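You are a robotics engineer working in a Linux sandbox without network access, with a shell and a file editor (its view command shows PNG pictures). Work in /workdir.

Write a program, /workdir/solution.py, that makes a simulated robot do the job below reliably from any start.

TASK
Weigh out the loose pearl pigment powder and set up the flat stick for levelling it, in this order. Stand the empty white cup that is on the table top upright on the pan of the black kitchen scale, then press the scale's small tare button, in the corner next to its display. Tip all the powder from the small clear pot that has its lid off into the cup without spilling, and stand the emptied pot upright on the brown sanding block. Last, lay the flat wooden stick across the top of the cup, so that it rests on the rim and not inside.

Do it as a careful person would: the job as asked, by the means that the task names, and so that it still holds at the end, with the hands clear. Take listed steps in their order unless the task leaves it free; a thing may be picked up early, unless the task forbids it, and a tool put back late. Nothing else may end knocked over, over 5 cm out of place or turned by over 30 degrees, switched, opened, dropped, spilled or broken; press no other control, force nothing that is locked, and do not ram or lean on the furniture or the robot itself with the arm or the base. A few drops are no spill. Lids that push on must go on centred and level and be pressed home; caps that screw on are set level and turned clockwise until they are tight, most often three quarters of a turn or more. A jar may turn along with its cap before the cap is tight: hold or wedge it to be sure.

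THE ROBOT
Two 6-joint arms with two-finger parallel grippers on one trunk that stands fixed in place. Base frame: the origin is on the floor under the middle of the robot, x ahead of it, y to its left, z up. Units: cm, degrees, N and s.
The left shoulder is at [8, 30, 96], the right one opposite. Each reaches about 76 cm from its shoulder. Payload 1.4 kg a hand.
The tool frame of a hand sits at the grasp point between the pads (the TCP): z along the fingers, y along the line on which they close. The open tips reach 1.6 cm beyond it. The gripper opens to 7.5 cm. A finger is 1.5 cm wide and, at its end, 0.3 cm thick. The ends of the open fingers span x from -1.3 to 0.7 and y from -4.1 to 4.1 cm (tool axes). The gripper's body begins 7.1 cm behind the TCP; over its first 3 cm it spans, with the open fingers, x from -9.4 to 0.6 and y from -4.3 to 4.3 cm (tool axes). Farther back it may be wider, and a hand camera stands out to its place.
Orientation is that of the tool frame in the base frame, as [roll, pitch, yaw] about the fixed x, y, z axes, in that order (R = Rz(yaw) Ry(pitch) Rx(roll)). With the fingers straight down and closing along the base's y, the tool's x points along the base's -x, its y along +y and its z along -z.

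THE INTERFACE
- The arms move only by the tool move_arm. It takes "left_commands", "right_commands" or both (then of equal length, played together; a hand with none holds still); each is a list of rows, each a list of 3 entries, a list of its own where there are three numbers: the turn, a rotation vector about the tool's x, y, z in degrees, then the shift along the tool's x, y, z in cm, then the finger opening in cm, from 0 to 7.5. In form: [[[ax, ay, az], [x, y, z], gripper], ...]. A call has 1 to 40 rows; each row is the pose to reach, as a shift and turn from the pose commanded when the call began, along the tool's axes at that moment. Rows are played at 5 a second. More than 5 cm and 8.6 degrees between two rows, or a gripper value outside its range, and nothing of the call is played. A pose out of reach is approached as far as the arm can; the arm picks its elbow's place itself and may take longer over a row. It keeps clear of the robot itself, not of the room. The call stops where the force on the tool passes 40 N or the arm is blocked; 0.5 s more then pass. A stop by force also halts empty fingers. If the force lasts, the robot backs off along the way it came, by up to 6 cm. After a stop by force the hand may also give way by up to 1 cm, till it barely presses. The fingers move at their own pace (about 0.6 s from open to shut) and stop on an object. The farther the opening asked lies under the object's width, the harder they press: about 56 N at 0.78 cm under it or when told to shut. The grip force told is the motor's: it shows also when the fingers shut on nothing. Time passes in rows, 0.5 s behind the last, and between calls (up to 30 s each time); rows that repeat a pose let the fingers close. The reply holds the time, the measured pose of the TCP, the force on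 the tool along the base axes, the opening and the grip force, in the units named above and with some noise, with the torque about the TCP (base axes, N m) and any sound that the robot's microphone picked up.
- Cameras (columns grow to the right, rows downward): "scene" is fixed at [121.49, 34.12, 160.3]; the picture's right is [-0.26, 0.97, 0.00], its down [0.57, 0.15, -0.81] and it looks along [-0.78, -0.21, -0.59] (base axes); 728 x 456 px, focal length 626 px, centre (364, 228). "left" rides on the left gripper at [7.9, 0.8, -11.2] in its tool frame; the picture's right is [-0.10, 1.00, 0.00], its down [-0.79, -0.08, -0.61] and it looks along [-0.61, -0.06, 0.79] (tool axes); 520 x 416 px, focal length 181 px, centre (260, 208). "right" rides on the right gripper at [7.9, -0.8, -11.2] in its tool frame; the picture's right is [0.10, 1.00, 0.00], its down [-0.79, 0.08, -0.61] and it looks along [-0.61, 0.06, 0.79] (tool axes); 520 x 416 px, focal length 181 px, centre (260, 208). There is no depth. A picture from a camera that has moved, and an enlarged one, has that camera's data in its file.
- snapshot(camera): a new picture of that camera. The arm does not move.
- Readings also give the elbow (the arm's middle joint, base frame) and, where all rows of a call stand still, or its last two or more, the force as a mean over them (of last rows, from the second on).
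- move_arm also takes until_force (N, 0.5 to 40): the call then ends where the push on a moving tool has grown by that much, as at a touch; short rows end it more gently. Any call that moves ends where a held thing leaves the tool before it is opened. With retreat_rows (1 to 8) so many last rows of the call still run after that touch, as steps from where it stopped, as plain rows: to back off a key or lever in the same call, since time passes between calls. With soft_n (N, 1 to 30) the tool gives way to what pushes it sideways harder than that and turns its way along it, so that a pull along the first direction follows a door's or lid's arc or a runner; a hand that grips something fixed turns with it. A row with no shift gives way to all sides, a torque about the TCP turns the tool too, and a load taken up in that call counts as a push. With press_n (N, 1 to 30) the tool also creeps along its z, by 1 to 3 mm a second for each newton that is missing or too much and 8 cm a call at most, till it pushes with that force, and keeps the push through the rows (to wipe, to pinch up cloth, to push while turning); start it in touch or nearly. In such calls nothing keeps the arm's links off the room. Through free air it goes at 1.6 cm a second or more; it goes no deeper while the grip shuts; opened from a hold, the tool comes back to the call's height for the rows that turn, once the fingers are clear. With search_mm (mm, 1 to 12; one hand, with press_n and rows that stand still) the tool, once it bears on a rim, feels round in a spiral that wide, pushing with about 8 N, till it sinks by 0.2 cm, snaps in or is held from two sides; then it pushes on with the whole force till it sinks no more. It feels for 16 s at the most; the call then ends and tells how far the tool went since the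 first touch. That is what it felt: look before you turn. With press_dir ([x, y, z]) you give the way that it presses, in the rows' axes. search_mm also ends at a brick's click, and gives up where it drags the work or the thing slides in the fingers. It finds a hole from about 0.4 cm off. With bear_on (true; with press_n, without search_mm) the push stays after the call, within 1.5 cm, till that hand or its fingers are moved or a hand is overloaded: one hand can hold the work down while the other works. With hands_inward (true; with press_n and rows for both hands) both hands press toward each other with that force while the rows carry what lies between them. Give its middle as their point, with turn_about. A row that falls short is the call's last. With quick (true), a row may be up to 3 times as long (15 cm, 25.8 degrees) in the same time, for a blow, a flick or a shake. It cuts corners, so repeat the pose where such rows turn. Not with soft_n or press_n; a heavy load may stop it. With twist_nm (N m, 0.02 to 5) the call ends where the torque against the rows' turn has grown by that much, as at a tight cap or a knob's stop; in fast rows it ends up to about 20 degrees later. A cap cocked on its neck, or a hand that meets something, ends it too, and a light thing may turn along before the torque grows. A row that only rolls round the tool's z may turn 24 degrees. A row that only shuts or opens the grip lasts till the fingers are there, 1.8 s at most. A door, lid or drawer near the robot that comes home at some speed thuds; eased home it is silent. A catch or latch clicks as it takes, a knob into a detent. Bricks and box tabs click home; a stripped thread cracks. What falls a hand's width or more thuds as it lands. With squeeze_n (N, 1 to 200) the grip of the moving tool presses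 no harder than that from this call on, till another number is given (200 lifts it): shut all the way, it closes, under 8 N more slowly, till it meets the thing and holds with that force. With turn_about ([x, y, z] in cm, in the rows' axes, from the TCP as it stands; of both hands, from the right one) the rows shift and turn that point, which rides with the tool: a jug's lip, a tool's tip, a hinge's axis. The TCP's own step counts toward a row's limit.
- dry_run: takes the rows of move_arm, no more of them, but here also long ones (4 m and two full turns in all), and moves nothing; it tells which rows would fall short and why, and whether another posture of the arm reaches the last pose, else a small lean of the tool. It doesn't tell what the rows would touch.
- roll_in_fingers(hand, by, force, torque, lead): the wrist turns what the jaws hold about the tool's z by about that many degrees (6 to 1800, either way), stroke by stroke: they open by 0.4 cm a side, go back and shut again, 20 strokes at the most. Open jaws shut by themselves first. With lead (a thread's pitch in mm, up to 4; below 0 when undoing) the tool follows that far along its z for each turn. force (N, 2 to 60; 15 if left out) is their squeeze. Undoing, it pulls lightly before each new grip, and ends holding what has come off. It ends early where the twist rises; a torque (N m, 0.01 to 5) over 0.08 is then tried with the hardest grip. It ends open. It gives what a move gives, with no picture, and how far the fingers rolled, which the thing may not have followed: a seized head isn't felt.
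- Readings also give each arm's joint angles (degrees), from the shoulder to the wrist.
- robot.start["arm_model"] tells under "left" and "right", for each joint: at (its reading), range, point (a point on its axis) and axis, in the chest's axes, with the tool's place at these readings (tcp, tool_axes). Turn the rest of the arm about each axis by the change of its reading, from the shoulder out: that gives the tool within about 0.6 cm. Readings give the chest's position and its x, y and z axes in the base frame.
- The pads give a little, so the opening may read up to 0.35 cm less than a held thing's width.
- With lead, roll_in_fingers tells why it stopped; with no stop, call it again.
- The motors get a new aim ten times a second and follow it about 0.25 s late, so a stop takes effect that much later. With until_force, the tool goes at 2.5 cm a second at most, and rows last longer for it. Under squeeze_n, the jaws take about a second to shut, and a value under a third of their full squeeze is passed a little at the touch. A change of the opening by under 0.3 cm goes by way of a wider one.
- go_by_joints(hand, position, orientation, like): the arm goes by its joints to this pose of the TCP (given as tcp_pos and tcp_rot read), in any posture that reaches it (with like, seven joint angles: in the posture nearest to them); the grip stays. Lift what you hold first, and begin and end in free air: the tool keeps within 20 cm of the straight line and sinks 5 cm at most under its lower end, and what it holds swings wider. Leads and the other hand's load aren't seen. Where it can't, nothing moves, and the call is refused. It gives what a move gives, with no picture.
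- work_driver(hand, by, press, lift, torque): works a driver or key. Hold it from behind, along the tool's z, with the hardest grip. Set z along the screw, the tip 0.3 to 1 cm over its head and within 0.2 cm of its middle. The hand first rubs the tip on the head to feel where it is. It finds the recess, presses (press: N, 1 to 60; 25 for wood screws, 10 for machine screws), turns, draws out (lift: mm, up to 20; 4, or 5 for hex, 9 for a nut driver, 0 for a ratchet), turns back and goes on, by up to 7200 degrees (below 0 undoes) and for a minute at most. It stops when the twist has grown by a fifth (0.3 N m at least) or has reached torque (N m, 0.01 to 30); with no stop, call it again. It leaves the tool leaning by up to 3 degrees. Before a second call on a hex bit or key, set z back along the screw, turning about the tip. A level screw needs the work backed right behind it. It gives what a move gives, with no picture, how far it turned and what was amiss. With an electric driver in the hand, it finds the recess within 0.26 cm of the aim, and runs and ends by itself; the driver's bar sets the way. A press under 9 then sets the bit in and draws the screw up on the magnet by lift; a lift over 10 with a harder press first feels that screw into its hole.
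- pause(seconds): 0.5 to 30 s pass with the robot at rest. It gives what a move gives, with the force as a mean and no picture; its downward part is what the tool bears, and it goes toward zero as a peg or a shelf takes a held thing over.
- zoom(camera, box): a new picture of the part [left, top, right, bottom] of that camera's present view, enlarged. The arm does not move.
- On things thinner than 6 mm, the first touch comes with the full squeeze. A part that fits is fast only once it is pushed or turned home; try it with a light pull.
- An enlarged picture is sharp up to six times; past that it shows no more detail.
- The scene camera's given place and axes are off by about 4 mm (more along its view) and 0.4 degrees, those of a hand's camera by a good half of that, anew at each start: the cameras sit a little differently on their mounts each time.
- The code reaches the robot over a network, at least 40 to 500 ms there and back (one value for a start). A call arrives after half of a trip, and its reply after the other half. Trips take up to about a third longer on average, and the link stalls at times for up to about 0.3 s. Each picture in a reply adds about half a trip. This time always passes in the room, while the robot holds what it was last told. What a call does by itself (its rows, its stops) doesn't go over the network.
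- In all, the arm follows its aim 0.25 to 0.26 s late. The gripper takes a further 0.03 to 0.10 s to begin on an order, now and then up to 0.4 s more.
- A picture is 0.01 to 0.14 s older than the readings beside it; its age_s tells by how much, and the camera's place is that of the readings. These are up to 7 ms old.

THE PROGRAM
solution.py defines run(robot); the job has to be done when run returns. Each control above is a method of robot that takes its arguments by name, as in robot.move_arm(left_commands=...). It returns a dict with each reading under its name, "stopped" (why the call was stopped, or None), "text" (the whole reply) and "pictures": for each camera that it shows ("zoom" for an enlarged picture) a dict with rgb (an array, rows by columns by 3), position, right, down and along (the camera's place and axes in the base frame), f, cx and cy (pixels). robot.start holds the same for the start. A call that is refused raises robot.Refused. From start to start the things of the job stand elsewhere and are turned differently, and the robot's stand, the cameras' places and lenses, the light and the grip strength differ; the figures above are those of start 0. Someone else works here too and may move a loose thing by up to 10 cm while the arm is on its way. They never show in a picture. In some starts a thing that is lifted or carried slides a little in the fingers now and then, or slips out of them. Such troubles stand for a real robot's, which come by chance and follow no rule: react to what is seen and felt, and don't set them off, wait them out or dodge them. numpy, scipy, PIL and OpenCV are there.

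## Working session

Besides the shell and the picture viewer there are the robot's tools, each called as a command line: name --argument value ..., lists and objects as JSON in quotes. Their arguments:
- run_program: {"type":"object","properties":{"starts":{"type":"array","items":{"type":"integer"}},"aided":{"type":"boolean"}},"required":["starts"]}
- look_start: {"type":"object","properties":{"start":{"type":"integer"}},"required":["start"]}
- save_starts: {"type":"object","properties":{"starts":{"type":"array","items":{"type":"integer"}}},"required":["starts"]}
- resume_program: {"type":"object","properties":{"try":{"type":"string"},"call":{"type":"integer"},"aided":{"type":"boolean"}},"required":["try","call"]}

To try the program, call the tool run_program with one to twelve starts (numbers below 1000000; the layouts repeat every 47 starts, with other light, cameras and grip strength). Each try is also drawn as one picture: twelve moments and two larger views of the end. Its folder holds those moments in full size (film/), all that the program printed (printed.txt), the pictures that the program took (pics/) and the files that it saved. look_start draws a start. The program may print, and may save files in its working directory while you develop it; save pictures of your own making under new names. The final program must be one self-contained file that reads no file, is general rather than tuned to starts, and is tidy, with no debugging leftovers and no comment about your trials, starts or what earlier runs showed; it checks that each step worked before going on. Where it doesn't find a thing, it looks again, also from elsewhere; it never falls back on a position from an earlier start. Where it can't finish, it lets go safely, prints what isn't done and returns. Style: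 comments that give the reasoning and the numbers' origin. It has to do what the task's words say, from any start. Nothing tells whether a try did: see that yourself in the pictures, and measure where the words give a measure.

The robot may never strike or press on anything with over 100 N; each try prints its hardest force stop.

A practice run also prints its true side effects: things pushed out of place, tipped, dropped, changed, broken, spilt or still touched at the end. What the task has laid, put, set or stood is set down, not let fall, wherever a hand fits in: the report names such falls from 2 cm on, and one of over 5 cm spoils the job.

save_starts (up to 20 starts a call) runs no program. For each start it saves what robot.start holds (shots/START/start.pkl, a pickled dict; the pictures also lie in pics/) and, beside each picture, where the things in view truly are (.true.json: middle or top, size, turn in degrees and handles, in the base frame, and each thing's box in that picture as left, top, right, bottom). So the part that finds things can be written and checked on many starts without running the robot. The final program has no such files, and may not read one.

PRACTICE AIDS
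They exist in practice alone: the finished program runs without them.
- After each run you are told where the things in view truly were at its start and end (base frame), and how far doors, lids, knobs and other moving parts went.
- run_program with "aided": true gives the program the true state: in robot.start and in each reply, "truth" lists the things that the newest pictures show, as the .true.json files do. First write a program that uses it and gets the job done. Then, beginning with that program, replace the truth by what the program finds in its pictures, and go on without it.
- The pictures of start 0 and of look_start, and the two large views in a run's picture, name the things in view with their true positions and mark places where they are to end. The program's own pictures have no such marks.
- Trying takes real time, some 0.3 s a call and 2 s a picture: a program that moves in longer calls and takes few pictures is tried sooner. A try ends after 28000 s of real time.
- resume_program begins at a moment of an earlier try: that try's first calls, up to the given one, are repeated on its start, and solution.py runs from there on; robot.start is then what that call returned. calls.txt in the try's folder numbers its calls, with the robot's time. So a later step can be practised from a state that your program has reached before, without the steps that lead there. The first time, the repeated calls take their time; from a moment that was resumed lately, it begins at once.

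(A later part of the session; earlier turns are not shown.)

```bash
cd /workdir && cat dev/parts/10_geo* dev/parts/20_arm* dev/note.py dev/hooks.py
```

```text
import cv2
import numpy as np
from scipy.optimize import least_squares
from scipy.spatial.distance import cdist
from scipy.spatial.transform import Rotation

BENCH = 90.0
FAR = 87.0
UP = np.array([0.0, 0.0, 1.0])


class Trouble(Exception):
    """A step that cannot be finished."""


class Lost(Exception):
    """The thing is no longer in the fingers."""


class Hindered(Exception):
    """The thing is still held, but the step has to begin again."""


def turn(vector):
    """Rotation matrices of rotation vectors in degrees (one or many)."""
    vector = np.asarray(vector, float)
    flat = Rotation.from_rotvec(vector.reshape(-1, 3), degrees=True).as_matrix()
    return flat.reshape(vector.shape + (3,))


def about(axis, angle):
    """Rotation matrices about the coordinate axis 0, 1 or 2."""
    return turn(np.multiply.outer(angle, np.eye(3)[axis]))


def turn_of(matrix):
    """Rotation vectors, in degrees, of rotation matrices or poses."""
    return Rotation.from_matrix(matrix[..., :3, :3]).as_rotvec(degrees=True)


def pose(rotation=np.eye(3), place=(0, 0, 0)):
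    place = np.asarray(place, float)
    out = np.zeros(np.broadcast_shapes(rotation.shape[:-2], place.shape[:-1]) + (4, 4))
    out[..., :3, :3], out[..., :3, 3], out[..., 3, 3] = rotation, place, 1
    return out


def shifted(frame, by):
    return pose(place=by) @ frame


def apply(frame, points):
    """Points (m, 3) of a frame, or of many frames, in the outer axes."""
    return np.asarray(points, float) @ np.swapaxes(frame[..., :3, :3], -1, -2) + frame[..., None, :3, 3]


def heading(angle):
    angle = np.radians(angle)
    return np.stack([np.cos(angle), np.sin(angle), 0 * angle], -1)


def bearing(vector):
    return np.degrees(np.arctan2(vector[..., 1], vector[..., 0]))


def wrap(angle):
    return (angle + 180) % 360 - 180


def grid(*axes):
    return np.stack(np.meshgrid(*axes, indexing="ij"), -1).reshape(-1, len(axes)).astype(float)


def pointing(yaw, pitch, roll=0.0):
    """Tool axes with the fingers `pitch` degrees from straight down, towards `yaw`."""
    return about(2, yaw) @ about(1, 180 - pitch) @ about(2, roll)


def blend(a, b, n):
    """n poses along the straight line from a (left out) to b."""
    t = np.arange(1, n + 1)[:, None] / n
    return pose(a[:3, :3] @ turn(t * turn_of(np.linalg.inv(a) @ b)), a[:3, 3] + t * (b - a)[:3, 3])


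def line(a, b, step=1.0):
    """The straight way from a to b in steps of `step` cm (or three times as many degrees)."""
    size = max(np.linalg.norm((b - a)[:3, 3]), np.linalg.norm(turn_of(np.linalg.inv(a) @ b)) / 3)
    return blend(a, b, int(size / step) + 1)


JOINTS = [0, 1, 3, 4, 5, 6]
SLACK = np.array([0.25, 0.55, 0.45, 0.25, 0.3, 0.3])


def hand_balls(gap):
    """The hand as balls (x, y, z, radius) in the tool frame."""
    balls = []
    for z, back, thick in [(1.3, -0.6, 0.5), (0.5, -1.2, 0.6), (-0.5, -2.0, 0.9), (-2, -3.2, 1.6),
                           (-3.8, -5.3, 2.4), (-5.8, -9.2, 3.0)]:
        r = thick / 2
        for x in np.linspace(0.7 - r, back + r, int((0.7 - back) / (1.6 * r + 0.3)) + 1):
            balls += [(x, side * (gap / 2 + r), z, r) for side in (-1, 1)]
    balls += [(x, y, -8.4, 1.7) for x in (-0.9, -4.4, -7.9) for y in (-3, 0, 3)]
    balls += [(-4.4, 0, z, 3.1) for z in (-11, -14, -17)]
    balls += [(x, 0, -12.2, 1.0) for x in (0, 2, 4, 6)]
    balls += [(8.6, y, -12.1, 1.8) for y in (-0.8, 0.8)]
    return np.array(balls)


class Arm:
    def __init__(self, robot, side):
        self.robot, self.side, self.reply = robot, side, robot.start
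        self.out = 1 if side == "left" else -1
        self.grip, self.slack = 7.5, np.zeros(6)
        self.offset, self.sag = np.zeros(6), np.zeros(6)
        model, chest = robot.start["arm_model"][side], np.array(robot.start["chest position"])
        self.low, self.high = np.array(model["range"])[JOINTS].T
        self.zero = np.array(model["at"])[JOINTS]
        self.points = np.array(model["point"])[JOINTS] + chest
        self.axes = np.array(model["axis"])[JOINTS]
        tool = pose(Rotation.from_matrix(np.transpose(model["tool_axes"])).as_matrix(), model["tcp"] + chest)
        upright = np.array([0, 0, 0, 0, 90.0, 0])
        links = self.links(upright)
        self.tool = links[-1] @ tool
        self.points = np.array([apply(f, [p])[0] for f, p in zip(links, self.points)])
        self.axes = np.round([f[:3, :3] @ a for f, a in zip(links, self.axes)])
        self.zero = upright
        self.base = self.points[0]
        self.wrist = np.array([self.points[5, 0], self.base[1], self.points[4, 2]])

    def links(self, q):
        frame, out = np.eye(4), []
        for j, (point, axis) in enumerate(zip(self.points, self.axes)):
            rotation = turn(np.multiply.outer(q[..., j] - self.zero[j], axis))
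            frame = frame @ pose(rotation, point - rotation @ point)
            out.append(frame)
        return out

    def forward(self, q):
        return self.links(q)[-1] @ self.tool

    def inverse(self, frame):
        hand = frame @ np.linalg.inv(self.tool)
        wrist = apply(hand, [self.wrist])[..., 0, :] - self.base
        swing = bearing(wrist)
        lean, yaw, roll = Rotation.from_matrix(about(2, -swing) @ hand[..., :3, :3]).as_euler("YXZ").T
        chain = np.diff(np.vstack([self.points[:4], self.wrist]), axis=0)
        foot, upper, fore, last = chain[:, 2] + 1j * chain[:, 0]
        w = wrist[..., 2] + 1j * np.hypot(wrist[..., 0], wrist[..., 1]) - foot - last * np.exp(1j * lean)
        cosine = (abs(w) ** 2 - abs(upper) ** 2 - abs(fore) ** 2) / (2 * abs(upper * fore))
        elbow = np.arccos(np.clip(cosine, -1, 1)) - np.angle(fore / upper)
        shoulder = np.angle(w / (upper + fore * np.exp(1j * elbow)))
        q = np.degrees(np.stack([np.radians(swing) * self.axes[0, 2], shoulder, elbow, lean - shoulder - elbow,
                                 yaw * self.axes[4, 0], roll * self.axes[5, 2]], -1))
        q[..., 3] = wrap(q[..., 3])
        return q + self.zero, abs(upper) + abs(fore) - abs(w)

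    def levers(self, q):
        links = self.links(q)
        centre = apply(links[-1] @ self.tool, [(-4.4, 0, -10)])[..., 0, :]
        return np.stack([(np.cross(centre - apply(f, [p])[..., 0, :], -UP) * (f[..., :3, :3] @ a)).sum(-1)
                         for f, p, a in zip(links, self.points, self.axes)], -1)

    def true_pose(self, q):
        return self.forward(q + self.offset + self.sag * self.levers(q))

    def readings_for(self, frames):
        q = self.inverse(frames)[0] - self.offset
        return q - self.sag * self.levers(q)

    def ease(self, frames):
        """Room left to the reach, in cm; 3 degrees to a joint's end count as 1 cm."""
        q, spare = self.inverse(frames)
        q = q - self.offset
        return np.minimum(spare, (np.minimum(q - self.low, self.high - q).min(-1) - 2) / 3)

    def balls(self, frames, gap):
        """Hand, wrist and forearm at these tool poses, as (centres, radii)."""
        links = self.links(self.inverse(frames)[0])
        elbow, knuckle = self.points[2], self.points[3]
        hand = hand_balls(gap)
        parts = [apply(frames, hand[:, :3]),
                 apply(links[2], elbow + np.outer([0, 0.25, 0.5, 0.75, 1], knuckle - elbow)),
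                 apply(links[3], [self.points[4] + (-1.5, 0, 0), self.points[4] + (-0.5, 0, -4.5)])]
        return np.concatenate(parts, -2), np.r_[hand[:, 3], [4.0] * 5, 3.7, 3.7]

    def body(self):
        """The whole arm as it stands, as balls a little larger than life."""
        centres, radii = self.balls(self.now, self.gap)
        elbow = centres[-7]
        limbs = np.concatenate([np.linspace(self.base, elbow, 10), np.linspace(elbow, centres[-3], 10)])
        return np.concatenate([centres, limbs]), np.r_[radii + 0.35, [5.0] * 20]

    @property
    def q(self):
        rotation = Rotation.from_euler("xyz", self.reply[self.side + "_tcp_rot"], degrees=True).as_matrix()
        read = self.inverse(pose(rotation, self.reply[self.side + "_tcp_pos"]))[0]
        joints = np.array(self.reply[self.side + "_joint angles"])[JOINTS]
        return read if abs(read - joints).max() < 0.3 else joints

    @property
    def now(self):
        return self.true_pose(self.q)

    @property
    def gap(self):
        return self.reply[self.side + "_finger_gap"]

    def rows(self, joints):
        """The present aim and the rows to command for these joint readings."""
        here = self.q
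        rows = [self.forward(here + self.slack)]
        for q in joints:
            self.slack = np.clip(self.slack + q - here, -SLACK, SLACK)
            rows.extend(line(rows[-1], self.forward(q + self.slack), 2.7))
            here = q
        return np.array(rows)

    def follow(self, frames):
        return play({self: self.readings_for(np.asarray(frames))})

    def go(self, *goals, step=1.0, within=None):
        """Along straight lines through these poses; `within` (cm) has the last one corrected that finely."""
        done = self.follow(np.concatenate([line(a, b, step) for a, b in zip((self.now,) + goals, goals)]))
        return done and (within is None or self.settle(goals[-1], within))

    def settle(self, goal, within=0.15):
        for k in range(3):
            note("  settle", k, (self.now - goal)[:3, 3])
            if np.linalg.norm((self.now - goal)[:3, 3]) < within:
                break
            if not self.follow([goal]):
                return False
        return True

    def fingers(self, opening, rows=5, squeeze=200, steps=1):
        openings = list(np.linspace(self.gap, opening, steps + 1)[1:].clip(0, 7.5)) + [opening] * rows
        self.grip = opening
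        commands = [[[0, 0, 0], [0, 0, 0], float(g)] for g in openings]
        self.reply = self.robot.move_arm(**{self.side + "_commands": commands}, squeeze_n=squeeze)
        return self.gap

    def polar(self, swing, distance, height, pitch, yaw=0, roll=0):
        place = self.base + distance * heading(swing)
        place[2] = height
        return pose(pointing(swing + yaw, pitch, roll), place)



def play(moves):
    """Play joint readings on one arm or on both; False if the robot stopped short."""
    rows = {arm: arm.rows(joints) for arm, joints in moves.items()}
    count = max(len(r) for r in rows.values())
    for k in range(1, count, 40):
        commands = {}
        for arm, r in rows.items():
            steps = r[np.minimum(np.arange(k - 1, min(k + 40, count)), len(r) - 1)]
            steps = np.linalg.inv(steps[0]) @ steps[1:]
            commands[arm.side + "_commands"] = [[turn_of(s).tolist(), s[:3, 3].tolist(), float(arm.grip)] for s in steps]
        reply = arm.robot.move_arm(**commands)
        for arm in moves:
            arm.reply = reply
            arm.slack = arm.slack * (not reply["stopped"])
        if reply["stopped"]:
            note("stopped", reply["stopped"])
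            return False
    return True

np.set_printoptions(linewidth=220, suppress=True, precision=2)
def note(*a):
    with open("log.txt", "a") as f:
        print(*a, file=f)


import pickle, zlib, traceback, time
class Spy:
    KIND = {'mixing cup':'cup','pearl pigment pot':'pot','gloss paint tin':'tin','sanding block':'block','stir stick':'stick','kitchen scale':'scale','lid':'lid'}
    def __init__(self, robot):
        self.robot, self.start, self.truth, self.n, self.clock, self.Refused = robot, robot.start, {}, 0, 0, robot.Refused
        self.read(robot.start)
    def read(self, reply):
        self.clock = reply.get("clock", self.clock)
        if "heard" in reply["text"]: note("  ", reply["text"][reply["text"].index("heard"):][:80])
        for t in reply.get("truth") or []:
            k = self.KIND.get(t["name"])
            if not k or t["centre"][0] > 88: continue
            if k == "tin": k += "L" if t["centre"][1] > self.truth.get("scale", [[0, 10]])[0][1] else "R"
            new = (np.array(t["centre"]), t["foot_top_z"], t["yaw"], t["tilt"])
            if k in self.truth and k[:3] != "tin" and (np.linalg.norm(new[0] - self.truth[k][0]) > 0.15 or abs(new[3] - self.truth[k][3]) > 1):
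                note("    TRUTH", k, *new)
            self.truth[k] = new
    def __getattr__(self, name):
        def call(**k):
            self.n += 1
            r = getattr(self.robot, name)(**k); self.read(r); return r
        return call
def hook():
    seek, in_hand, look = Eyes.seek, Eyes.in_hand, Eyes.look
    count = [0]
    def dump(self, what, name, views, args):
        count[0] += 1
        if what == "seek" and count[0] <= 16 and name != "pot": return count[0]
        spy = self.robot; t = self.things.get(name)
        V = [(v.rgb, v.frame, v.lens, np.float16(v.depth)) for v in views]
        open("look%03d.pkl" % count[0], "wb").write(zlib.compress(pickle.dumps((what, name, V, args, {n: (x.kind, x.frame) for n, x in self.things.items()}, spy.truth)), 1))
        return count[0]
    def err(self, name, t):
        T = self.robot.truth.get(name)
        return (t.foot + t.top) / 2 - T[0] if T and t else ""
    def seek2(self, name, views, *a, **k):
        r = seek(self, name, views, *a, **k)
        note("     #%d call %d t=%.0f err" % (dump(self, "seek", name, views, a), self.robot.n, self.robot.clock), err(self, name, self.things.get(name)))
        return r
    def look2(self, name, views):
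        old = self.things[name].frame
        r = look(self, name, views)
        note("     #%d call %d t=%.0f %s err" % (dump(self, "seek", name, views, (old[:3, 3], 12, old)), self.robot.n, self.robot.clock, r), err(self, name, self.things.get(name)))
        return r
    Eyes.look = look2
    def in_hand2(self, name, expected, tool, views):
        r = in_hand(self, name, expected, tool, views)
        note("     #%d call %d t=%.0f err" % (dump(self, "hand", name, views, (expected, r and r.frame, tool)), self.robot.n, self.robot.clock), err(self, name, r), "expected err", err(self, name, Thing(name, expected)))
        return r
    Eyes.seek, Eyes.in_hand = seek2, in_hand2
hook()
_run = run
def run(robot):
    try:
        _run(Spy(robot))
    except Exception:
        note(traceback.format_exc()); print(traceback.format_exc()[-300:])
    note("END cpu", time.process_time(), "MB", __import__("resource").getrusage(0).ru_maxrss // 1000)
```

```bash
cd /workdir && cat dev/parts/25_view* dev/parts/30_cal* 
```

```text
class View:
    """A picture with the best known pose of its camera (x right, y down, z along)."""

    def __init__(self, picture, correct=lambda given: given):
        self.shape = picture["rgb"].shape[:2]
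        axes = np.transpose([picture[k] for k in ("right", "down", "along")])
        self.given = pose(Rotation.from_matrix(axes).as_matrix(), picture["position"])
        self.frame = correct(self.given)
        self.lens = np.array([[picture["f"], 0, picture["cx"] - 0.5], [0, picture["f"], picture["cy"] - 0.5], [0, 0, 1]])
        rgb = np.float32(picture["rgb"])
        sample = rgb[::4, ::4].reshape(-1, 3)
        palest = sample[sample[:, 2] >= np.percentile(sample[:, 2], 85)]
        self.colour = rgb / np.median(palest, axis=0).clip(20)
        self.rgb = np.uint8((200 * self.colour).clip(0, 255))
        self.depth = np.full(self.shape, 1e3, np.float32)
        self.maps = {}

    @property
    def eye(self):
        return self.frame[:3, 3]

    @property
    def hidden(self):
        return self.depth < 1e3

    def project(self, points, frame=None):
        frame = self.frame if frame is None else frame
        p = (points - frame[:3, 3]) @ (frame[:3, :3] @ self.lens.T)
        depth = np.maximum(p[..., 2], 0.5)
        return np.where(p[..., 2:] > 0.5, p[..., :2] / depth[..., None], -1e4), depth

    def rays(self, pixels):
        pixels = np.asarray(pixels, float)
        return np.concatenate([pixels, np.ones_like(pixels[..., :1])], -1) @ (self.frame[:3, :3] @ np.linalg.inv(self.lens)).T

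    def on_level(self, pixels, z):
        rays = self.rays(pixels)
        return self.eye + rays * ((z - self.eye[2]) / rays[..., 2:])

    def homography(self, corner, cell):
        """From the pixels of a plan (rows along x, columns along y) to the picture."""
        plan = np.column_stack([(0, cell, 0), (cell, 0, 0), corner - self.eye])
        return self.lens @ self.frame[:3, :3].T @ plan

    def plan(self, image, corner, cell, shape, border=cv2.BORDER_CONSTANT):
        return cv2.warpPerspective(image, self.homography(corner, cell), shape[::-1],
                                   flags=cv2.INTER_LINEAR | cv2.WARP_INVERSE_MAP, borderMode=border)

    def cover(self, points, radii):
        """Note that these balls, and no others, hide what lies behind them."""
        pixels, depths = self.project(points)
        self.depth = np.full(self.shape, 1e3, np.float32)
        for k in np.argsort(-depths):
            if depths[k] > radii[k] + 0.5 and abs(pixels[k]).max() < 5e3:
                size = int(self.lens[0, 0] * radii[k] / depths[k])
                cv2.circle(self.depth, pixels[k].astype(int).tolist(), size, depths[k] + 0.8, -1)

    def edges(self, blur):
        """Edge directions as unit vectors at twice their angle, so that light and dark sides count alike."""
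        if blur not in self.maps:
            sigma = max(0.7, blur / 4)
            smooth = [cv2.GaussianBlur(np.sqrt(self.colour), (0, 0), s) for s in (sigma, 3 * sigma + 1)]
            square, soft = (((cv2.Sobel(s, -1, 0, 1) - 1j * cv2.Sobel(s, -1, 1, 0)) ** 2).sum(2) for s in smooth)
            power = abs(square)
            sharp = (power - 1.5 * abs(soft)).clip(0)
            grain = 3 * np.percentile(power[::3, ::3], 35) + 0.002
            unit = square / (power + 1e-9) * sharp / (0.7 * sharp + 0.3 * cv2.dilate(sharp, np.ones((3, 3))) + grain)
            field = cv2.GaussianBlur(np.float32(np.dstack([unit.real, unit.imag])), (0, 0), blur) * blur ** 0.7
            self.maps[blur] = field / np.linalg.norm(field, axis=2, keepdims=True).clip(1)
        return self.maps[blur]

    def paint(self, name, per_cm):
        """How far, from 0 to 1, each pixel has the named colour."""
        size = 2 * int(0.3 * per_cm + 1) + 1 if name == "line" else 0
        if (name, size) not in self.maps:
            red, _, blue = np.moveaxis(cv2.GaussianBlur(self.colour, (0, 0), 0.55), 2, 0) + 0.02
            warmth, light = 1 - blue / red, np.maximum(red, blue)
            if name == "line":
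                terms = [(0.95 - light / cv2.morphologyEx(light, cv2.MORPH_CLOSE, np.ones((size, size)))) / 0.25, (0.6 - light) / 0.15]
            else:
                terms = {"dark": [(0.55 - light) / 0.2, (0.45 - warmth) / 0.15],
                         "pale": [(light - 0.25) / 0.15, (0.22 - abs(warmth)) / 0.08],
                         "warm": [(light - 0.25) / 0.1, (warmth - 0.1) / 0.1]}[name]
            self.maps[name, size] = np.float32(np.prod(np.clip(terms, 0, 1), axis=0))
        return self.maps[name, size]

    def sees(self, points):
        """The pixels of these points, and whether they are in the picture and not hidden."""
        pixels, depth = self.project(points)
        pixels = np.float32(pixels)
        return pixels, cv2.remap(self.depth, pixels, None, cv2.INTER_NEAREST) > depth


def mosaic(tiles):
    """One picture of the four quarter zooms (by rows); each has its own exposure, evened out at the seams."""
    def joined(a, b):
        return np.hstack([a, b * np.median((a[:, -1] + 1.0) / (b[:, 0] + 1.0))])

    rows = [joined(a["rgb"], b["rgb"]).swapaxes(0, 1) for a, b in (tiles[:2], tiles[2:])]
    return dict(tiles[0], rgb=joined(*rows).swapaxes(0, 1))


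def speckles(rgb, size):
    blue = cv2.GaussianBlur(rgb[..., 2], (0, 0), 0.6)
    return np.clip(1 - blue / (cv2.medianBlur(blue, size) + 1.0), -0.05, 0.3).astype(np.float32)


def bare_bench(rgb, valid, size, margin):
    smooth = cv2.medianBlur(rgb, size).astype(np.float32)
    value = smooth.max(2)
    pale = valid & (value > 0.55 * np.percentile(value[valid], 85)) & (value - smooth.min(2) < 0.22 * value)
    return cv2.erode(pale.astype(np.uint8), np.ones((margin, margin))) > 0


class BenchMap:
    CORNER, CELL, SHAPE = np.array([25.0, -85.0, BENCH]), 0.15, (600, 1130)

    def __init__(self, view):
        self.source = view.frame
        flat = view.plan(view.rgb, self.CORNER, self.CELL, self.SHAPE, cv2.BORDER_REPLICATE)
        seen = view.plan(np.float32(~view.hidden), self.CORNER, self.CELL, self.SHAPE) > 0.5
        self.valid = bare_bench(flat, seen, 21, 13)
        self.spots = speckles(flat, 25) * self.valid
        self.front = self.CORNER[0] + self.CELL * np.argmax(self.valid.mean(1) > 0.15) - 1.5

    def scores(self, view, spots, reach, half, blur):
        height, width = view.shape
        warp = view.homography(self.CORNER, self.CELL)
        fine = cv2.warpPerspective(self.spots, np.array([[2, 0, 0.5], [0, 2, 0.5], [0, 0, 1]]) @ warp, (2 * width, 2 * height))
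        rays = view.rays(np.indices((width, height)).T)
        valid = cv2.warpPerspective(np.uint8(self.valid), warp, (width, height), flags=cv2.INTER_NEAREST) > 0
        valid &= (rays[..., 2] < -0.22 * np.linalg.norm(rays, axis=2)) & ~view.hidden
        expected = cv2.GaussianBlur(cv2.resize(fine, (width, height), interpolation=cv2.INTER_AREA) * valid, (0, 0), blur)
        seen = np.pad(cv2.GaussianBlur(spots, (0, 0), blur), reach)
        seen += np.random.default_rng(0).normal(0, 0.002, seen.shape).astype(np.float32)
        valid[:half], valid[-half:], valid[:, :half], valid[:, -half:] = 0, 0, 0, 0
        corners = cv2.goodFeaturesToTrack(expected, 160, 0.01, 10, mask=np.uint8(valid), blockSize=7)
        corners = np.zeros((0, 2), int) if corners is None else corners.reshape(-1, 2).astype(int)
        maps = [cv2.matchTemplate(seen[v - half:v + half + 2 * reach + 1, u - half:u + half + 2 * reach + 1],
                                  expected[v - half:v + half + 1, u - half:u + half + 1], cv2.TM_CCOEFF_NORMED)
                for u, v in corners]
        return corners, np.array(maps)

    def match(self, view, rough):
        """Spots of the map and the pixels that show them; moves view.frame to fit."""
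        height, width = view.shape
        downward = view.rays(np.indices((width, height)).T)[..., 2] < -0.1
        if (downward & ~view.hidden).mean() < 0.05:
            return None
        spots, expected_eye = speckles(view.rgb, 19) * bare_bench(view.rgb, downward & ~view.hidden, 15, 9), view.eye
        if rough:
            corners, maps = self.scores(view, spots, 40, 20, 1.6)
            if len(corners) < 10:
                return None
            votes = np.clip([cv2.dilate(m, np.ones((5, 5))) - 0.3 for m in maps], 0, 1) ** 2
            turns = grid(*[np.arange(-9.6, 10, 0.8)] * 3)
            turns = turn(turns[np.linalg.norm(turns, axis=1) < 10])
            p = view.rays(corners) @ view.frame[:3, :3] @ turns @ view.lens.T
            at = np.round(p[..., :2] / p[..., 2:] - corners + 40).astype(int)
            inside, at = ((at >= 0) & (at <= 80)).all(2), at.clip(0, 80)
            total = (votes[np.arange(len(corners)), at[..., 1], at[..., 0]] * inside).sum(1)
            view.frame = view.frame @ pose(turns[total.argmax()])
        for reach, half, blur in [(8, 14, 1.0), (3, 12, 0.7), (2, 12, 0.7)]:
            points, pixels = [], []
            for corner, m in zip(*self.scores(view, spots, reach, half, blur)):
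                v, u = np.unravel_index(m.argmax(), m.shape)
                if m[v, u] > 0.55 and min(u, v) > 0 and max(u, v) < 2 * reach:
                    peak = [0.5 * (a - c) / (a - 2 * b + c - 1e-9) for a, b, c in (m[v, u - 1:u + 2], m[v - 1:v + 2, u])]
                    points.append(view.on_level(corner, BENCH))
                    pixels.append(corner + np.array([u, v]) - reach + peak)
            if len(points) < 10:
                return None
            points, pixels = np.array(points), np.array(pixels)

            def misfit(x):
                frame = view.frame @ nudge(x)
                return np.r_[(view.project(points, frame)[0] - pixels).ravel(), (frame[:3, 3] - expected_eye) / 2]

            fit = least_squares(misfit, np.zeros(6), loss="cauchy", f_scale=1.0 if reach > 4 else 0.4)
            view.frame = view.frame @ nudge(fit.x)
        good = np.linalg.norm(fit.fun[:-3].reshape(-1, 2), axis=1) < 0.8
        return (points[good], pixels[good]) if good.sum() >= 10 and good.mean() > 0.6 else None


def nudge(x):
    return pose(turn(x[:3]), x[3:6])


class Calibration:
    SCENE = [0.4, 0.4, 0.4, 0.4, 0.4, 0.8]
    ARM = [0.6, 0.6, 0.8, 3, 3, 3] + [0.001, 0.012, 0.012, 0.03, 0.03, 0.01] + [0.25] * 3 + [0.2, 0.2, 0.3]

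    def __init__(self, arms):
        self.arms, self.map, self.records = arms, None, []
        self.spread = np.array(self.SCENE + self.ARM * len(arms))
        self.x = np.zeros(len(self.spread))
        self.adopt(self.x)

    def adopt(self, x):
        x = x * self.spread
        self.scene = nudge(x[:6])
        for arm, part in zip(self.arms, x[6:].reshape(len(self.arms), -1)):
            arm.offset, arm.sag, arm.mount = part[:6], part[6:12], nudge(part[12:])

    def count(self, arm):
        return sum(record["arm"] is arm for record in self.records)

    def add(self, arm, view):
        q, believed = arm.q, view.frame
        matched = self.map.match(view, rough=self.count(arm) < 4)
        found, view.frame = view.frame, believed
        if matched is None:
            note("no match", arm.side)
            return False
        points, pixels = matched
        base = view.project(points, found)[0]
        slope = np.array([(view.project(points, found @ nudge(d))[0] - base).ravel() / 0.01 for d in 0.01 * np.eye(6)]).T
        doubt = 0.4 ** 2 * np.linalg.inv(slope.T @ slope) + np.diag([0.12] * 3 + [0.07] * 3) ** 2
        weights = np.linalg.inv(np.linalg.cholesky(doubt)) @ np.linalg.pinv(slope)
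        source = self.map.source
        self.records.append({"arm": arm, "q": q, "view": view, "seat": np.linalg.inv(arm.forward(q)) @ view.given,
                             "rays": (points - source[:3, 3]) @ source[:3, :3], "pixels": pixels, "weights": weights})
        return True

    def misfits(self, x):
        self.adopt(x)
        scene, out = self.map.source @ self.scene, []
        for arm in self.arms:
            records = [r for r in self.records if r["arm"] is arm]
            tools = arm.true_pose(np.array([r["q"] for r in records])) if records else []
            for record, tool in zip(records, tools):
                rays = record["rays"] @ scene[:3, :3].T
                points = scene[:3, 3] + rays * ((BENCH - scene[2, 3]) / rays[:, 2:])
                pixels = record["view"].project(points, tool @ record["seat"] @ arm.mount)[0]
                out.append(record["weights"] @ (pixels - record["pixels"]).ravel())
        return np.concatenate(out + [x])

    def solve(self):
        fit = least_squares(self.misfits, self.x, loss="soft_l1", f_scale=2.0, ftol=1e-3)
        self.x = fit.x
        self.adopt(self.x)
        note("cal", [len(r["pixels"]) for r in self.records], np.linalg.norm(fit.fun[:-len(self.x)].reshape(-1, 6), axis=1))
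```

```bash
cd /workdir && cat dev/parts/35_things* dev/parts/80_eyes*
```

```text
SIZES = {"cup": (4.4, 4.4, 9.5), "pot": (2.8, 2.8, 4.4), "tin": (5.4, 5.4, 11.8), "lid": (2.75, 2.75, 1.1),
         "block": (5.5, 3.1, 3.0), "stick": (10.0, 1.25, 0.2), "scale": (11.0, 8.5, 1.8)}
ROUND = ("cup", "pot", "tin", "lid")
TAPER = {"cup": 0.155}
PAN, BUTTON, DISPLAY = (1.8, 0, 1.8), (-8.6, -5.5, 2.1), (-8.5, 0, 1.8)
RESTS_ON = {"cup": ("scale",), "pot": ("tin", "block", "scale"), "stick": ("tin", "cup", "scale", "block")}
ENOUGH = {"cup": 0.22, "pot": 0.03, "tin": 0.2, "lid": 0.25, "block": 0.25, "stick": 0.22, "scale": 0.17}
SURE, RAISED = 0.2, 0.12


class Thing:
    def __init__(self, kind, frame, score=1.0):
        self.kind, self.frame, self.score = kind, frame, score
        self.size = SIZES[kind]

    def at(self, point):
        return apply(self.frame, [point])[0]

    @property
    def foot(self):
        return self.frame[:3, 3]

    @property
    def top(self):
        return self.at(self.size[2] * UP)

    @property
    def yaw(self):
        return bearing(self.frame[:3, 0])

    @property
    def lies(self):
        return self.frame[2, 2] < 0.5

    def turned_like(self, other):
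        """The same thing with its axes, as far as its symmetry allows, along those of another."""
        by = bearing(other.frame[:3, 0] @ self.frame[:3, :3])
        return Thing(self.kind, self.frame @ pose(about(2, by if self.kind in ROUND else 180 * round(by / 180))), self.score)

    def shift_from(self, other):
        """How far its ends lie from another's."""
        return max(np.linalg.norm(self.at((x, 0, 0)) - other.at((x, 0, 0))) for x in (-self.size[0], self.size[0]))

    def distance(self, points):
        local = (points - self.foot) @ self.frame[:3, :3]
        length, width, height = self.size
        if self.kind in ROUND:
            taper = TAPER.get(self.kind, 0) * np.clip(height - local[..., 2], 0, height)
            side = np.hypot(local[..., 0], local[..., 1]) - length + taper
        else:
            x, y = abs(local[..., 0]) - length, abs(local[..., 1]) - width
            side = np.hypot(x.clip(0), y.clip(0)) + np.maximum(x, y).clip(max=0)
        rise = abs(local[..., 2] - height / 2) - height / 2
        return np.hypot(side.clip(0), rise.clip(0)) + np.maximum(side, rise).clip(max=0)

    def solid(self, step=1.0):
        """Points all through the thing, about `step` apart, in its own frame."""
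        length, width, height = self.size
        points = grid(*[np.linspace(a, b, int((b - a) / step) + 2) for a, b in ((-length, length), (-width, width), (0, height))])
        return points[self.distance(apply(self.frame, points)) < 0.2 * step]


def strokes(points):
    """The pieces (..., n, 2, 3) of a line through the points."""
    return np.stack([points[..., :-1, :], points[..., 1:, :]], -2)


def rounded(length, width, corner, z, n, centre=(0, 0)):
    """A rectangle with round corners, as n strokes of one length."""
    angle = np.arange(2.5, 360, 5)
    line = corner * heading(angle) + np.sign(heading(angle)) * (length - corner, width - corner, 0) + (*centre, z)
    line = np.vstack([line, line[:1]])
    run = np.r_[0, np.linalg.norm(np.diff(line, axis=0), axis=1).cumsum()]
    return strokes(np.transpose([np.interp(np.linspace(0, run[-1], n + 1), run, c) for c in line.T]))


def looks(kind, eyes):
    """What a thing shows to cameras at these places of its frame: its edges, and (colour, share, points)."""
    length, width, height = SIZES[kind]
    taper = TAPER.get(kind, 0)
    facing, away, above = bearing(eyes)[:, None], np.hypot(eyes[:, :1], eyes[:, 1:2]), eyes[:, 2:]

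    def wall(radius, z, across, whole=False):
        """Points of a round wall; `across` runs from -1 to 1 between its two outlines."""
        half = np.degrees(np.arccos(np.clip((radius + taper * (above - z)) / away, -0.9, 0.9)))
        angle = facing + across * np.where(whole & (above > z), 180, half)
        return np.asarray(radius)[..., None] * heading(angle) + np.asarray(z)[..., None] * UP

    def ring(radius, z, n, whole=False):
        return strokes(wall(radius, z, np.linspace(-1, 1, n + 1), whole))

    def end(radius, z, n):
        """The outline of a round end: its far half if the end faces the camera, else its near half."""
        far = (above - z) * (z - height / 2) > 0
        return strokes(radius * heading(facing + 180 * far + np.linspace(-80, 80, n + 1)) + z * UP)

    def sides(low, high, n):
        radius, z = np.linspace(low, high, n + 1).T
        return np.concatenate([strokes(wall(radius, z, side)) for side in (-1, 1)], 1)

    def border(by, z, n):
        return rounded(length + by, width + by, width / 2, z, n)[:, 0]

    if kind == "cup":
        across, z = grid(np.linspace(-0.7, 0.7, 5), [2, 4, 6, 8.5]).T
        edges = [ring(4.28, 9.42, 36, True), ring(3.8, 6.15, 10), ring(2.85, 0.1, 8), sides((2.9, 0.4), (3.65, 5.8), 5), sides((3.85, 6.4), (4.15, 9.1), 3)]
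        paints = [("pale", 0.4, wall(2.8 + taper * z, z, across)), ("pale", 0.3, wall(3.6, 9.0, np.linspace(-1, 1, 16), True))]
    elif kind == "pot":
        edges = [ring(2.65, 3.22, 28, True), end(2.45, 4.4, 12), end(2.6, 0.12, 12), sides((2.78, 0.7), (2.78, 2.4), 3)]
        band = wall(2.65, 3.22, np.linspace(-1, 1, 30), True)
        paints = [("dark", 0.4, band), ("line", 0.4, band)]
    elif kind == "tin":
        edges = [ring(5.3, 11.8, 28, True), ring(5.35, 0.2, 14), sides((5.3, 1), (5.3, 11), 7)]
        paints = [("warm", 0.5, wall(5.3, 10.5, np.linspace(-0.8, 0.8, 12))), ("warm", -0.5, wall(5.3, 5, np.linspace(-0.8, 0.8, 6)))]
    elif kind == "lid":
        edges = [ring(2.7, 1.1, 20, True), ring(2.75, 0, 10)]
        paints = [("dark", 0.5, rounded(1.8, 1.8, 1.8, 1.1, 8)[:, 0]), ("dark", -0.5, rounded(4, 4, 4, 0.5, 12)[:, 0])]
    elif kind == "block":
        top = rounded(length, width, 0.3, height, 36)
        outward = np.cross(top[:, 1] - top[:, 0], UP)
        near = (eyes @ outward.T > (top[:, 0] * outward).sum(1))[..., None, None]
        edges = [top - 0 * near, top - near * (height - 0.15) * UP]
        paints = [("warm", 0.7, grid(np.linspace(-4.8, 4.8, 5), [-2.4, 0, 2.4], [height])), ("warm", -0.7, border(3.0, 1.5, 16))]
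    elif kind == "stick":
        edges = [rounded(length, width, width, 0.1, 60)]
        paints = [("warm", 0.7, grid(np.linspace(-9.2, 9.2, 9), [-0.6, 0.6], [0.1])), ("warm", -0.4, border(0.9, 0.1, 20))]
    else:
        edges = [rounded(length, width, 2.0, height, 48), rounded(1.22, 3.02, 0.01, height, 24, (-8.5, 0)),
                 rounded(0.85, 0.85, 0.85, 2.05, 10, BUTTON[:2])]
        paints = [("dark", 0.6, grid(np.linspace(-10, 10, 5), np.linspace(-7.5, 7.5, 4), [height])), ("dark", -0.6, border(2.5, 0.9, 20)),
                  ("pale", 0.2, grid([-8.5], [-2.4, 2.4], [height]))]
    return np.concatenate(edges, -3), paints


def likeness(kind, frames, views, coarse=0.1):
    """(How well the views show such a thing at each pose, how much of it is in sight); `coarse` is the misfit allowed."""
    sums, counts = 0, 0
    for view in views:
        eyes = ((view.eye - frames[:, :3, 3])[:, None] @ frames[:, :3, :3])[:, 0]
        distance = np.linalg.norm(eyes, axis=1)
        per_cm = view.lens[0, 0] / np.median(distance)
        edges, paints = looks(kind, eyes)
        ends = apply(frames, edges.reshape(edges.shape[:-3] + (-1, 3)))
        pixels, seen = view.sees((ends[:, 0::2] + ends[:, 1::2]) / 2)
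        along = view.project(ends)[0] @ (1, 1j)
        along = (along[:, 1::2] - along[:, 0::2]) ** 2
        field = cv2.remap(view.edges(2.0 ** np.clip(round(np.log2(coarse * per_cm)), 0, 3)), pixels, None, cv2.INTER_LINEAR)
        terms = [((field[..., 0] * along.real + field[..., 1] * along.imag) / (abs(along) + 1e-9), seen)]
        for name, share, points in paints:
            pixels, seen = view.sees(apply(frames, points))
            terms.append((share * (cv2.remap(view.paint(name, per_cm), pixels, None, cv2.INTER_LINEAR) - (share > 0)), seen))
        weight = 1.0 if kind in ROUND else np.clip((eyes[:, 2] - SIZES[kind][2]) / distance / 0.15 - 1, 0, 1)
        sums = sums + weight * np.array([(value * seen).mean(1) for value, seen in terms])
        counts = counts + weight * np.array([seen.mean(1) for _, seen in terms])
    score = (sums / np.maximum(counts, 0.05)).sum(0) * np.minimum(1, counts[0] / 0.5)
    return score - 0.3 * np.clip(1 - counts[0] / 0.25, 0, 1), counts[0]


def refine(kind, frame, views, spread):
    """The best pose near this one; `spread` is the doubt about its turn and place, along the base's axes."""
    random, mean, sigma = np.random.default_rng(0), np.zeros(6), np.ones(6)
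    spread = np.array(spread, float)
    reach = spread * np.r_[[np.radians(max(SIZES[kind]))] * 3, 1, 1, 1]

    def moved(by):
        return pose(turn(by[..., :3]) @ frame[:3, :3], frame[:3, 3] + by[..., 3:])

    for _ in range(9):
        trials = (mean + sigma * random.normal(size=(40 * np.count_nonzero(spread), 6))) * (spread > 0)
        scores = likeness(kind, moved(trials * spread), views, 0.5 * (sigma * reach).max())[0] - 0.003 * (trials ** 2).sum(1)
        best = trials[np.argsort(-scores)[:len(trials) // 8]]
        mean, sigma = best.mean(0), 0.25 * sigma + 0.75 * best.std(0)
    return Thing(kind, moved(mean * spread), likeness(kind, moved(mean * spread)[None], views)[0][0])


def search(kind, centre, radius, views, others, front, lying=False):
    """The likeliest poses, best first, of a thing that stands within `radius` of a place."""
    step, turn_step, span = {"scale": (1.2, 8, 88), "block": (1.0, 15, 90), "stick": (0.7, 4, 90), "pot": (0.3, 0, 0)}.get(kind, (0.5, 0, 0))
    if lying:
        step, turn_step, span = 0.7, 15, 180
    feet = grid(*[np.arange(-radius, radius + step, step)] * 2, [0])
    feet = feet[np.linalg.norm(feet, axis=1) <= radius] + (*centre[:2], BENCH)
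    feet = feet[(feet[:, 0] > front) & (feet[:, 0] < FAR)]
    for other in sorted(others, key=lambda thing: thing.top[2]):
        inside = other.distance(feet * (1, 1, 0) + (other.top[2] - 0.05) * UP)
        if other.kind in RESTS_ON.get(kind, ()):
            feet[inside < 0, 2] = other.top[2]
        elif other.kind != "stick" and kind not in RESTS_ON.get(other.kind, ()):
            apart = (feet[:, 2] > other.top[2]) | (feet[:, 2] + SIZES[kind][2] < other.foot[2])
            feet = feet[apart | (inside > SIZES[kind][1] - 1)]
    if kind == "stick":
        sights = [(view.paint("warm", 1), *view.sees(feet[None])) for view in views]
        warm = [seen & (cv2.remap(paint, pixels, None, cv2.INTER_LINEAR) > 0.1) for paint, pixels, seen in sights]
        feet = feet[(np.any(warm, 0) | ~np.any([seen for _, _, seen in sights], 0) & (radius < 20))[0]]
    if not len(feet):
        return []
    axes = about(2, np.arange(-span, span + 1, turn_step or 1))
    if lying:
        axes, feet = axes @ about(1, 90 - np.degrees(TAPER.get(kind, 0))), feet + 2.8 * UP
    scores = np.concatenate([likeness(kind, pose(axes, part[:, None]).reshape(-1, 4, 4), views, 0.35 * step)[0]
                             for part in np.array_split(feet, len(feet) * len(axes) // 1500 + 1)]).reshape(len(feet), -1)
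    frames, scores = pose(axes[scores.argmax(1)], feet), scores.max(1) + RAISED * (feet[:, 2] > BENCH + 8)
    found = []
    for _ in range(6):
        best = frames[scores.argmax()]
        found.append(refine(kind, best, views, [0, 0, turn_step / 2, step / 2, step / 2, 0]))
        apart = (feet - best[:3, 3]) @ best[:3, :3] / (SIZES[kind][0] / SIZES[kind][1], 1, 1)
        scores[np.linalg.norm(apart, axis=1) < 3 * step] = -9
    return sorted(found, key=lambda thing: -thing.score - RAISED * (thing.foot[2] > BENCH + 8))


def search_held(kind, expected, tool, views):
    """The likeliest pose of a held thing, which may have slid along the pads and swivelled between them."""
    turn_step, spread = {"cup": (4, [3, 3, 0, 0.4, 0.4, 0.4]), "pot": (7.5, [1.5, 1.5, 0, 0.2, 0.2, 0.2]),
                         "stick": (2, [1, 1, 2, 0.5, 0.5, 0.1])}[kind]
    near = refine(kind, expected, views, spread)
    slides = grid(np.arange(-3.5, 3.6, 0.5), [0], np.arange(-3.5, 3.6, 0.5), np.arange(-32, 33, turn_step))
    frames = tool @ pose(about(1, slides[:, 3]), slides[:, :3]) @ np.linalg.inv(tool) @ expected
    between = Thing(kind, np.eye(4)).distance(apply(np.linalg.inv(frames) @ tool, [(0, 0, 0)])[:, 0]) < 1.0
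    scores, shown = likeness(kind, frames, views, 0.3)
    scores = scores * np.sqrt(shown) - 0.02 * np.linalg.norm(slides[:, :3], axis=1) - 0.003 * abs(slides[:, 3]) - 9 * ~between
    far = max((refine(kind, frames[k], views, spread) for k in np.argsort(-scores)[:3]), key=lambda thing: thing.score)
    return far if far.score > near.score + (0.25 if kind == "pot" else 0.08) else near


MIDDLE = np.array([55.0, 0, BENCH])


class Eyes:
    """Keeps `things`, the last seen pose of everything on the bench."""

    def __init__(self, robot, arms):
        self.robot, self.arms, self.things = robot, arms, {}
        self.cal = Calibration(arms)
        self.size = np.array(robot.start["pictures"]["scene"]["rgb"].shape[1::-1] * 2)

    def others(self, name=None):
        return [thing for key, thing in self.things.items() if key != name]

    def zoom(self, box):
        return self.robot.zoom(camera="scene", box=[float(b) for b in box])["pictures"]["zoom"]

    def scene_view(self, picture):
        return View(picture, lambda given: given @ self.cal.scene)

    def whole(self):
        return self.scene_view(mosaic([self.zoom(self.size * [i, j, i + 1, j + 1] / 2) for j in (0, 1) for i in (0, 1)]))

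    def close_up(self, point, radius):
        whole = self.scene_view(self.robot.start["pictures"]["scene"])
        pixel, depth = whole.project(point)
        half = radius * whole.lens[0, 0] / depth
        pixel = pixel.clip(0, self.size[:2])
        return self.scene_view(self.zoom(np.clip(np.r_[pixel - half, pixel + half], 0, self.size)))

    def hand_view(self, arm, learn=True):
        picture = self.robot.snapshot(camera=arm.side)["pictures"][arm.side]
        seat = np.linalg.inv(arm.forward(arm.q))
        view = View(picture, lambda given: arm.now @ seat @ given @ arm.mount)
        self.veil([view])
        if learn and self.cal.add(arm, view) and self.cal.count(arm) >= 3:
            self.cal.solve()
            view.frame = arm.now @ seat @ view.given @ arm.mount
        return view

    def views(self, point, arm=None, learn=True, radius=16):
        """The hand's picture comes first, since it may improve the scene camera's calibration too."""
        return ([self.hand_view(arm, learn)] if arm else []) + [self.close_up(point, radius)]

    def veil(self, views, name=None):
        """Mark what the arms, and the things but the named one, hide in these views."""
        solids = [apply(thing.frame, thing.solid()) for thing in self.others(name)]
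        bodies = [arm.body() for arm in self.arms] + [(points, np.full(len(points), 0.7)) for points in solids]
        for view in views:
            view.cover(*(np.concatenate(part) for part in zip(*bodies)))

    def chart(self, view):
        self.veil([view])
        self.cal.map = BenchMap(view)

    def seek(self, name, views, centre=MIDDLE, radius=75, fallen=False):
        """Search these views for a thing that stands or, if it may have fallen, lies; True if it is there."""
        kind, old = name.split()[0], self.things.get(name)
        self.veil(views, name)
        where = centre, radius, views, self.others(name), self.cal.map.front
        found = search(kind, *where)
        if fallen and kind in ROUND:
            least = max([SURE] + [thing.score + 0.05 for thing in found[:1]])
            found = [thing for thing in search(kind, *where, lying=True) if thing.score > least] + found
        note("seek", name, [(t.foot, round(float(t.score), 2)) for t in found[:1]], [round(float(t.score), 2) for t in found[:3]])
        found = [thing for thing in found if thing.score > ENOUGH[kind]]
        if found:
            self.things[name] = found[0].turned_like(old) if old else found[0]
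        return bool(found)

    def look(self, name, views):
        """Look within 12 cm of where a thing was. True: seen; None: its place is hidden; False: gone."""
        old = self.things[name]
        self.veil(views, name)
        doubt = [0, 0, 1.5 * (old.kind not in ROUND) + 4 * old.lies, 0.3, 0.3]
        near = refine(old.kind, old.frame, views, doubt + [0])
        far = search(old.kind, old.foot, 12, views, self.others(name), self.cal.map.front, old.lies)[:1]
        note("look", name, near.foot, round(float(near.score), 2), [(t.foot, round(float(t.score), 2)) for t in far])
        if far and far[0].score > max(SURE, near.score + 0.08):
            self.things[name] = far[0].turned_like(old)
        elif near.score > ENOUGH[old.kind] - 0.05:
            self.things[name] = near
        elif all(refine(old.kind, old.frame, [view], doubt + [0.3]).score < ENOUGH[old.kind] for view in views):
            return None if likeness(old.kind, old.frame[None], views)[1][0] < 0.45 else False
        return True

    def in_hand(self, name, expected, tool, views):
        """The pose of a held thing; None if it does not show between the fingers."""
        self.veil(views, name)
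        thing = search_held(name, expected, tool, views)
        note("in hand", name, thing.foot, (np.linalg.inv(expected) @ thing.frame)[:3, 3], turn_of(np.linalg.inv(expected) @ thing.frame), round(float(thing.score), 2))
        return thing if thing.score > ENOUGH[name] else None
```

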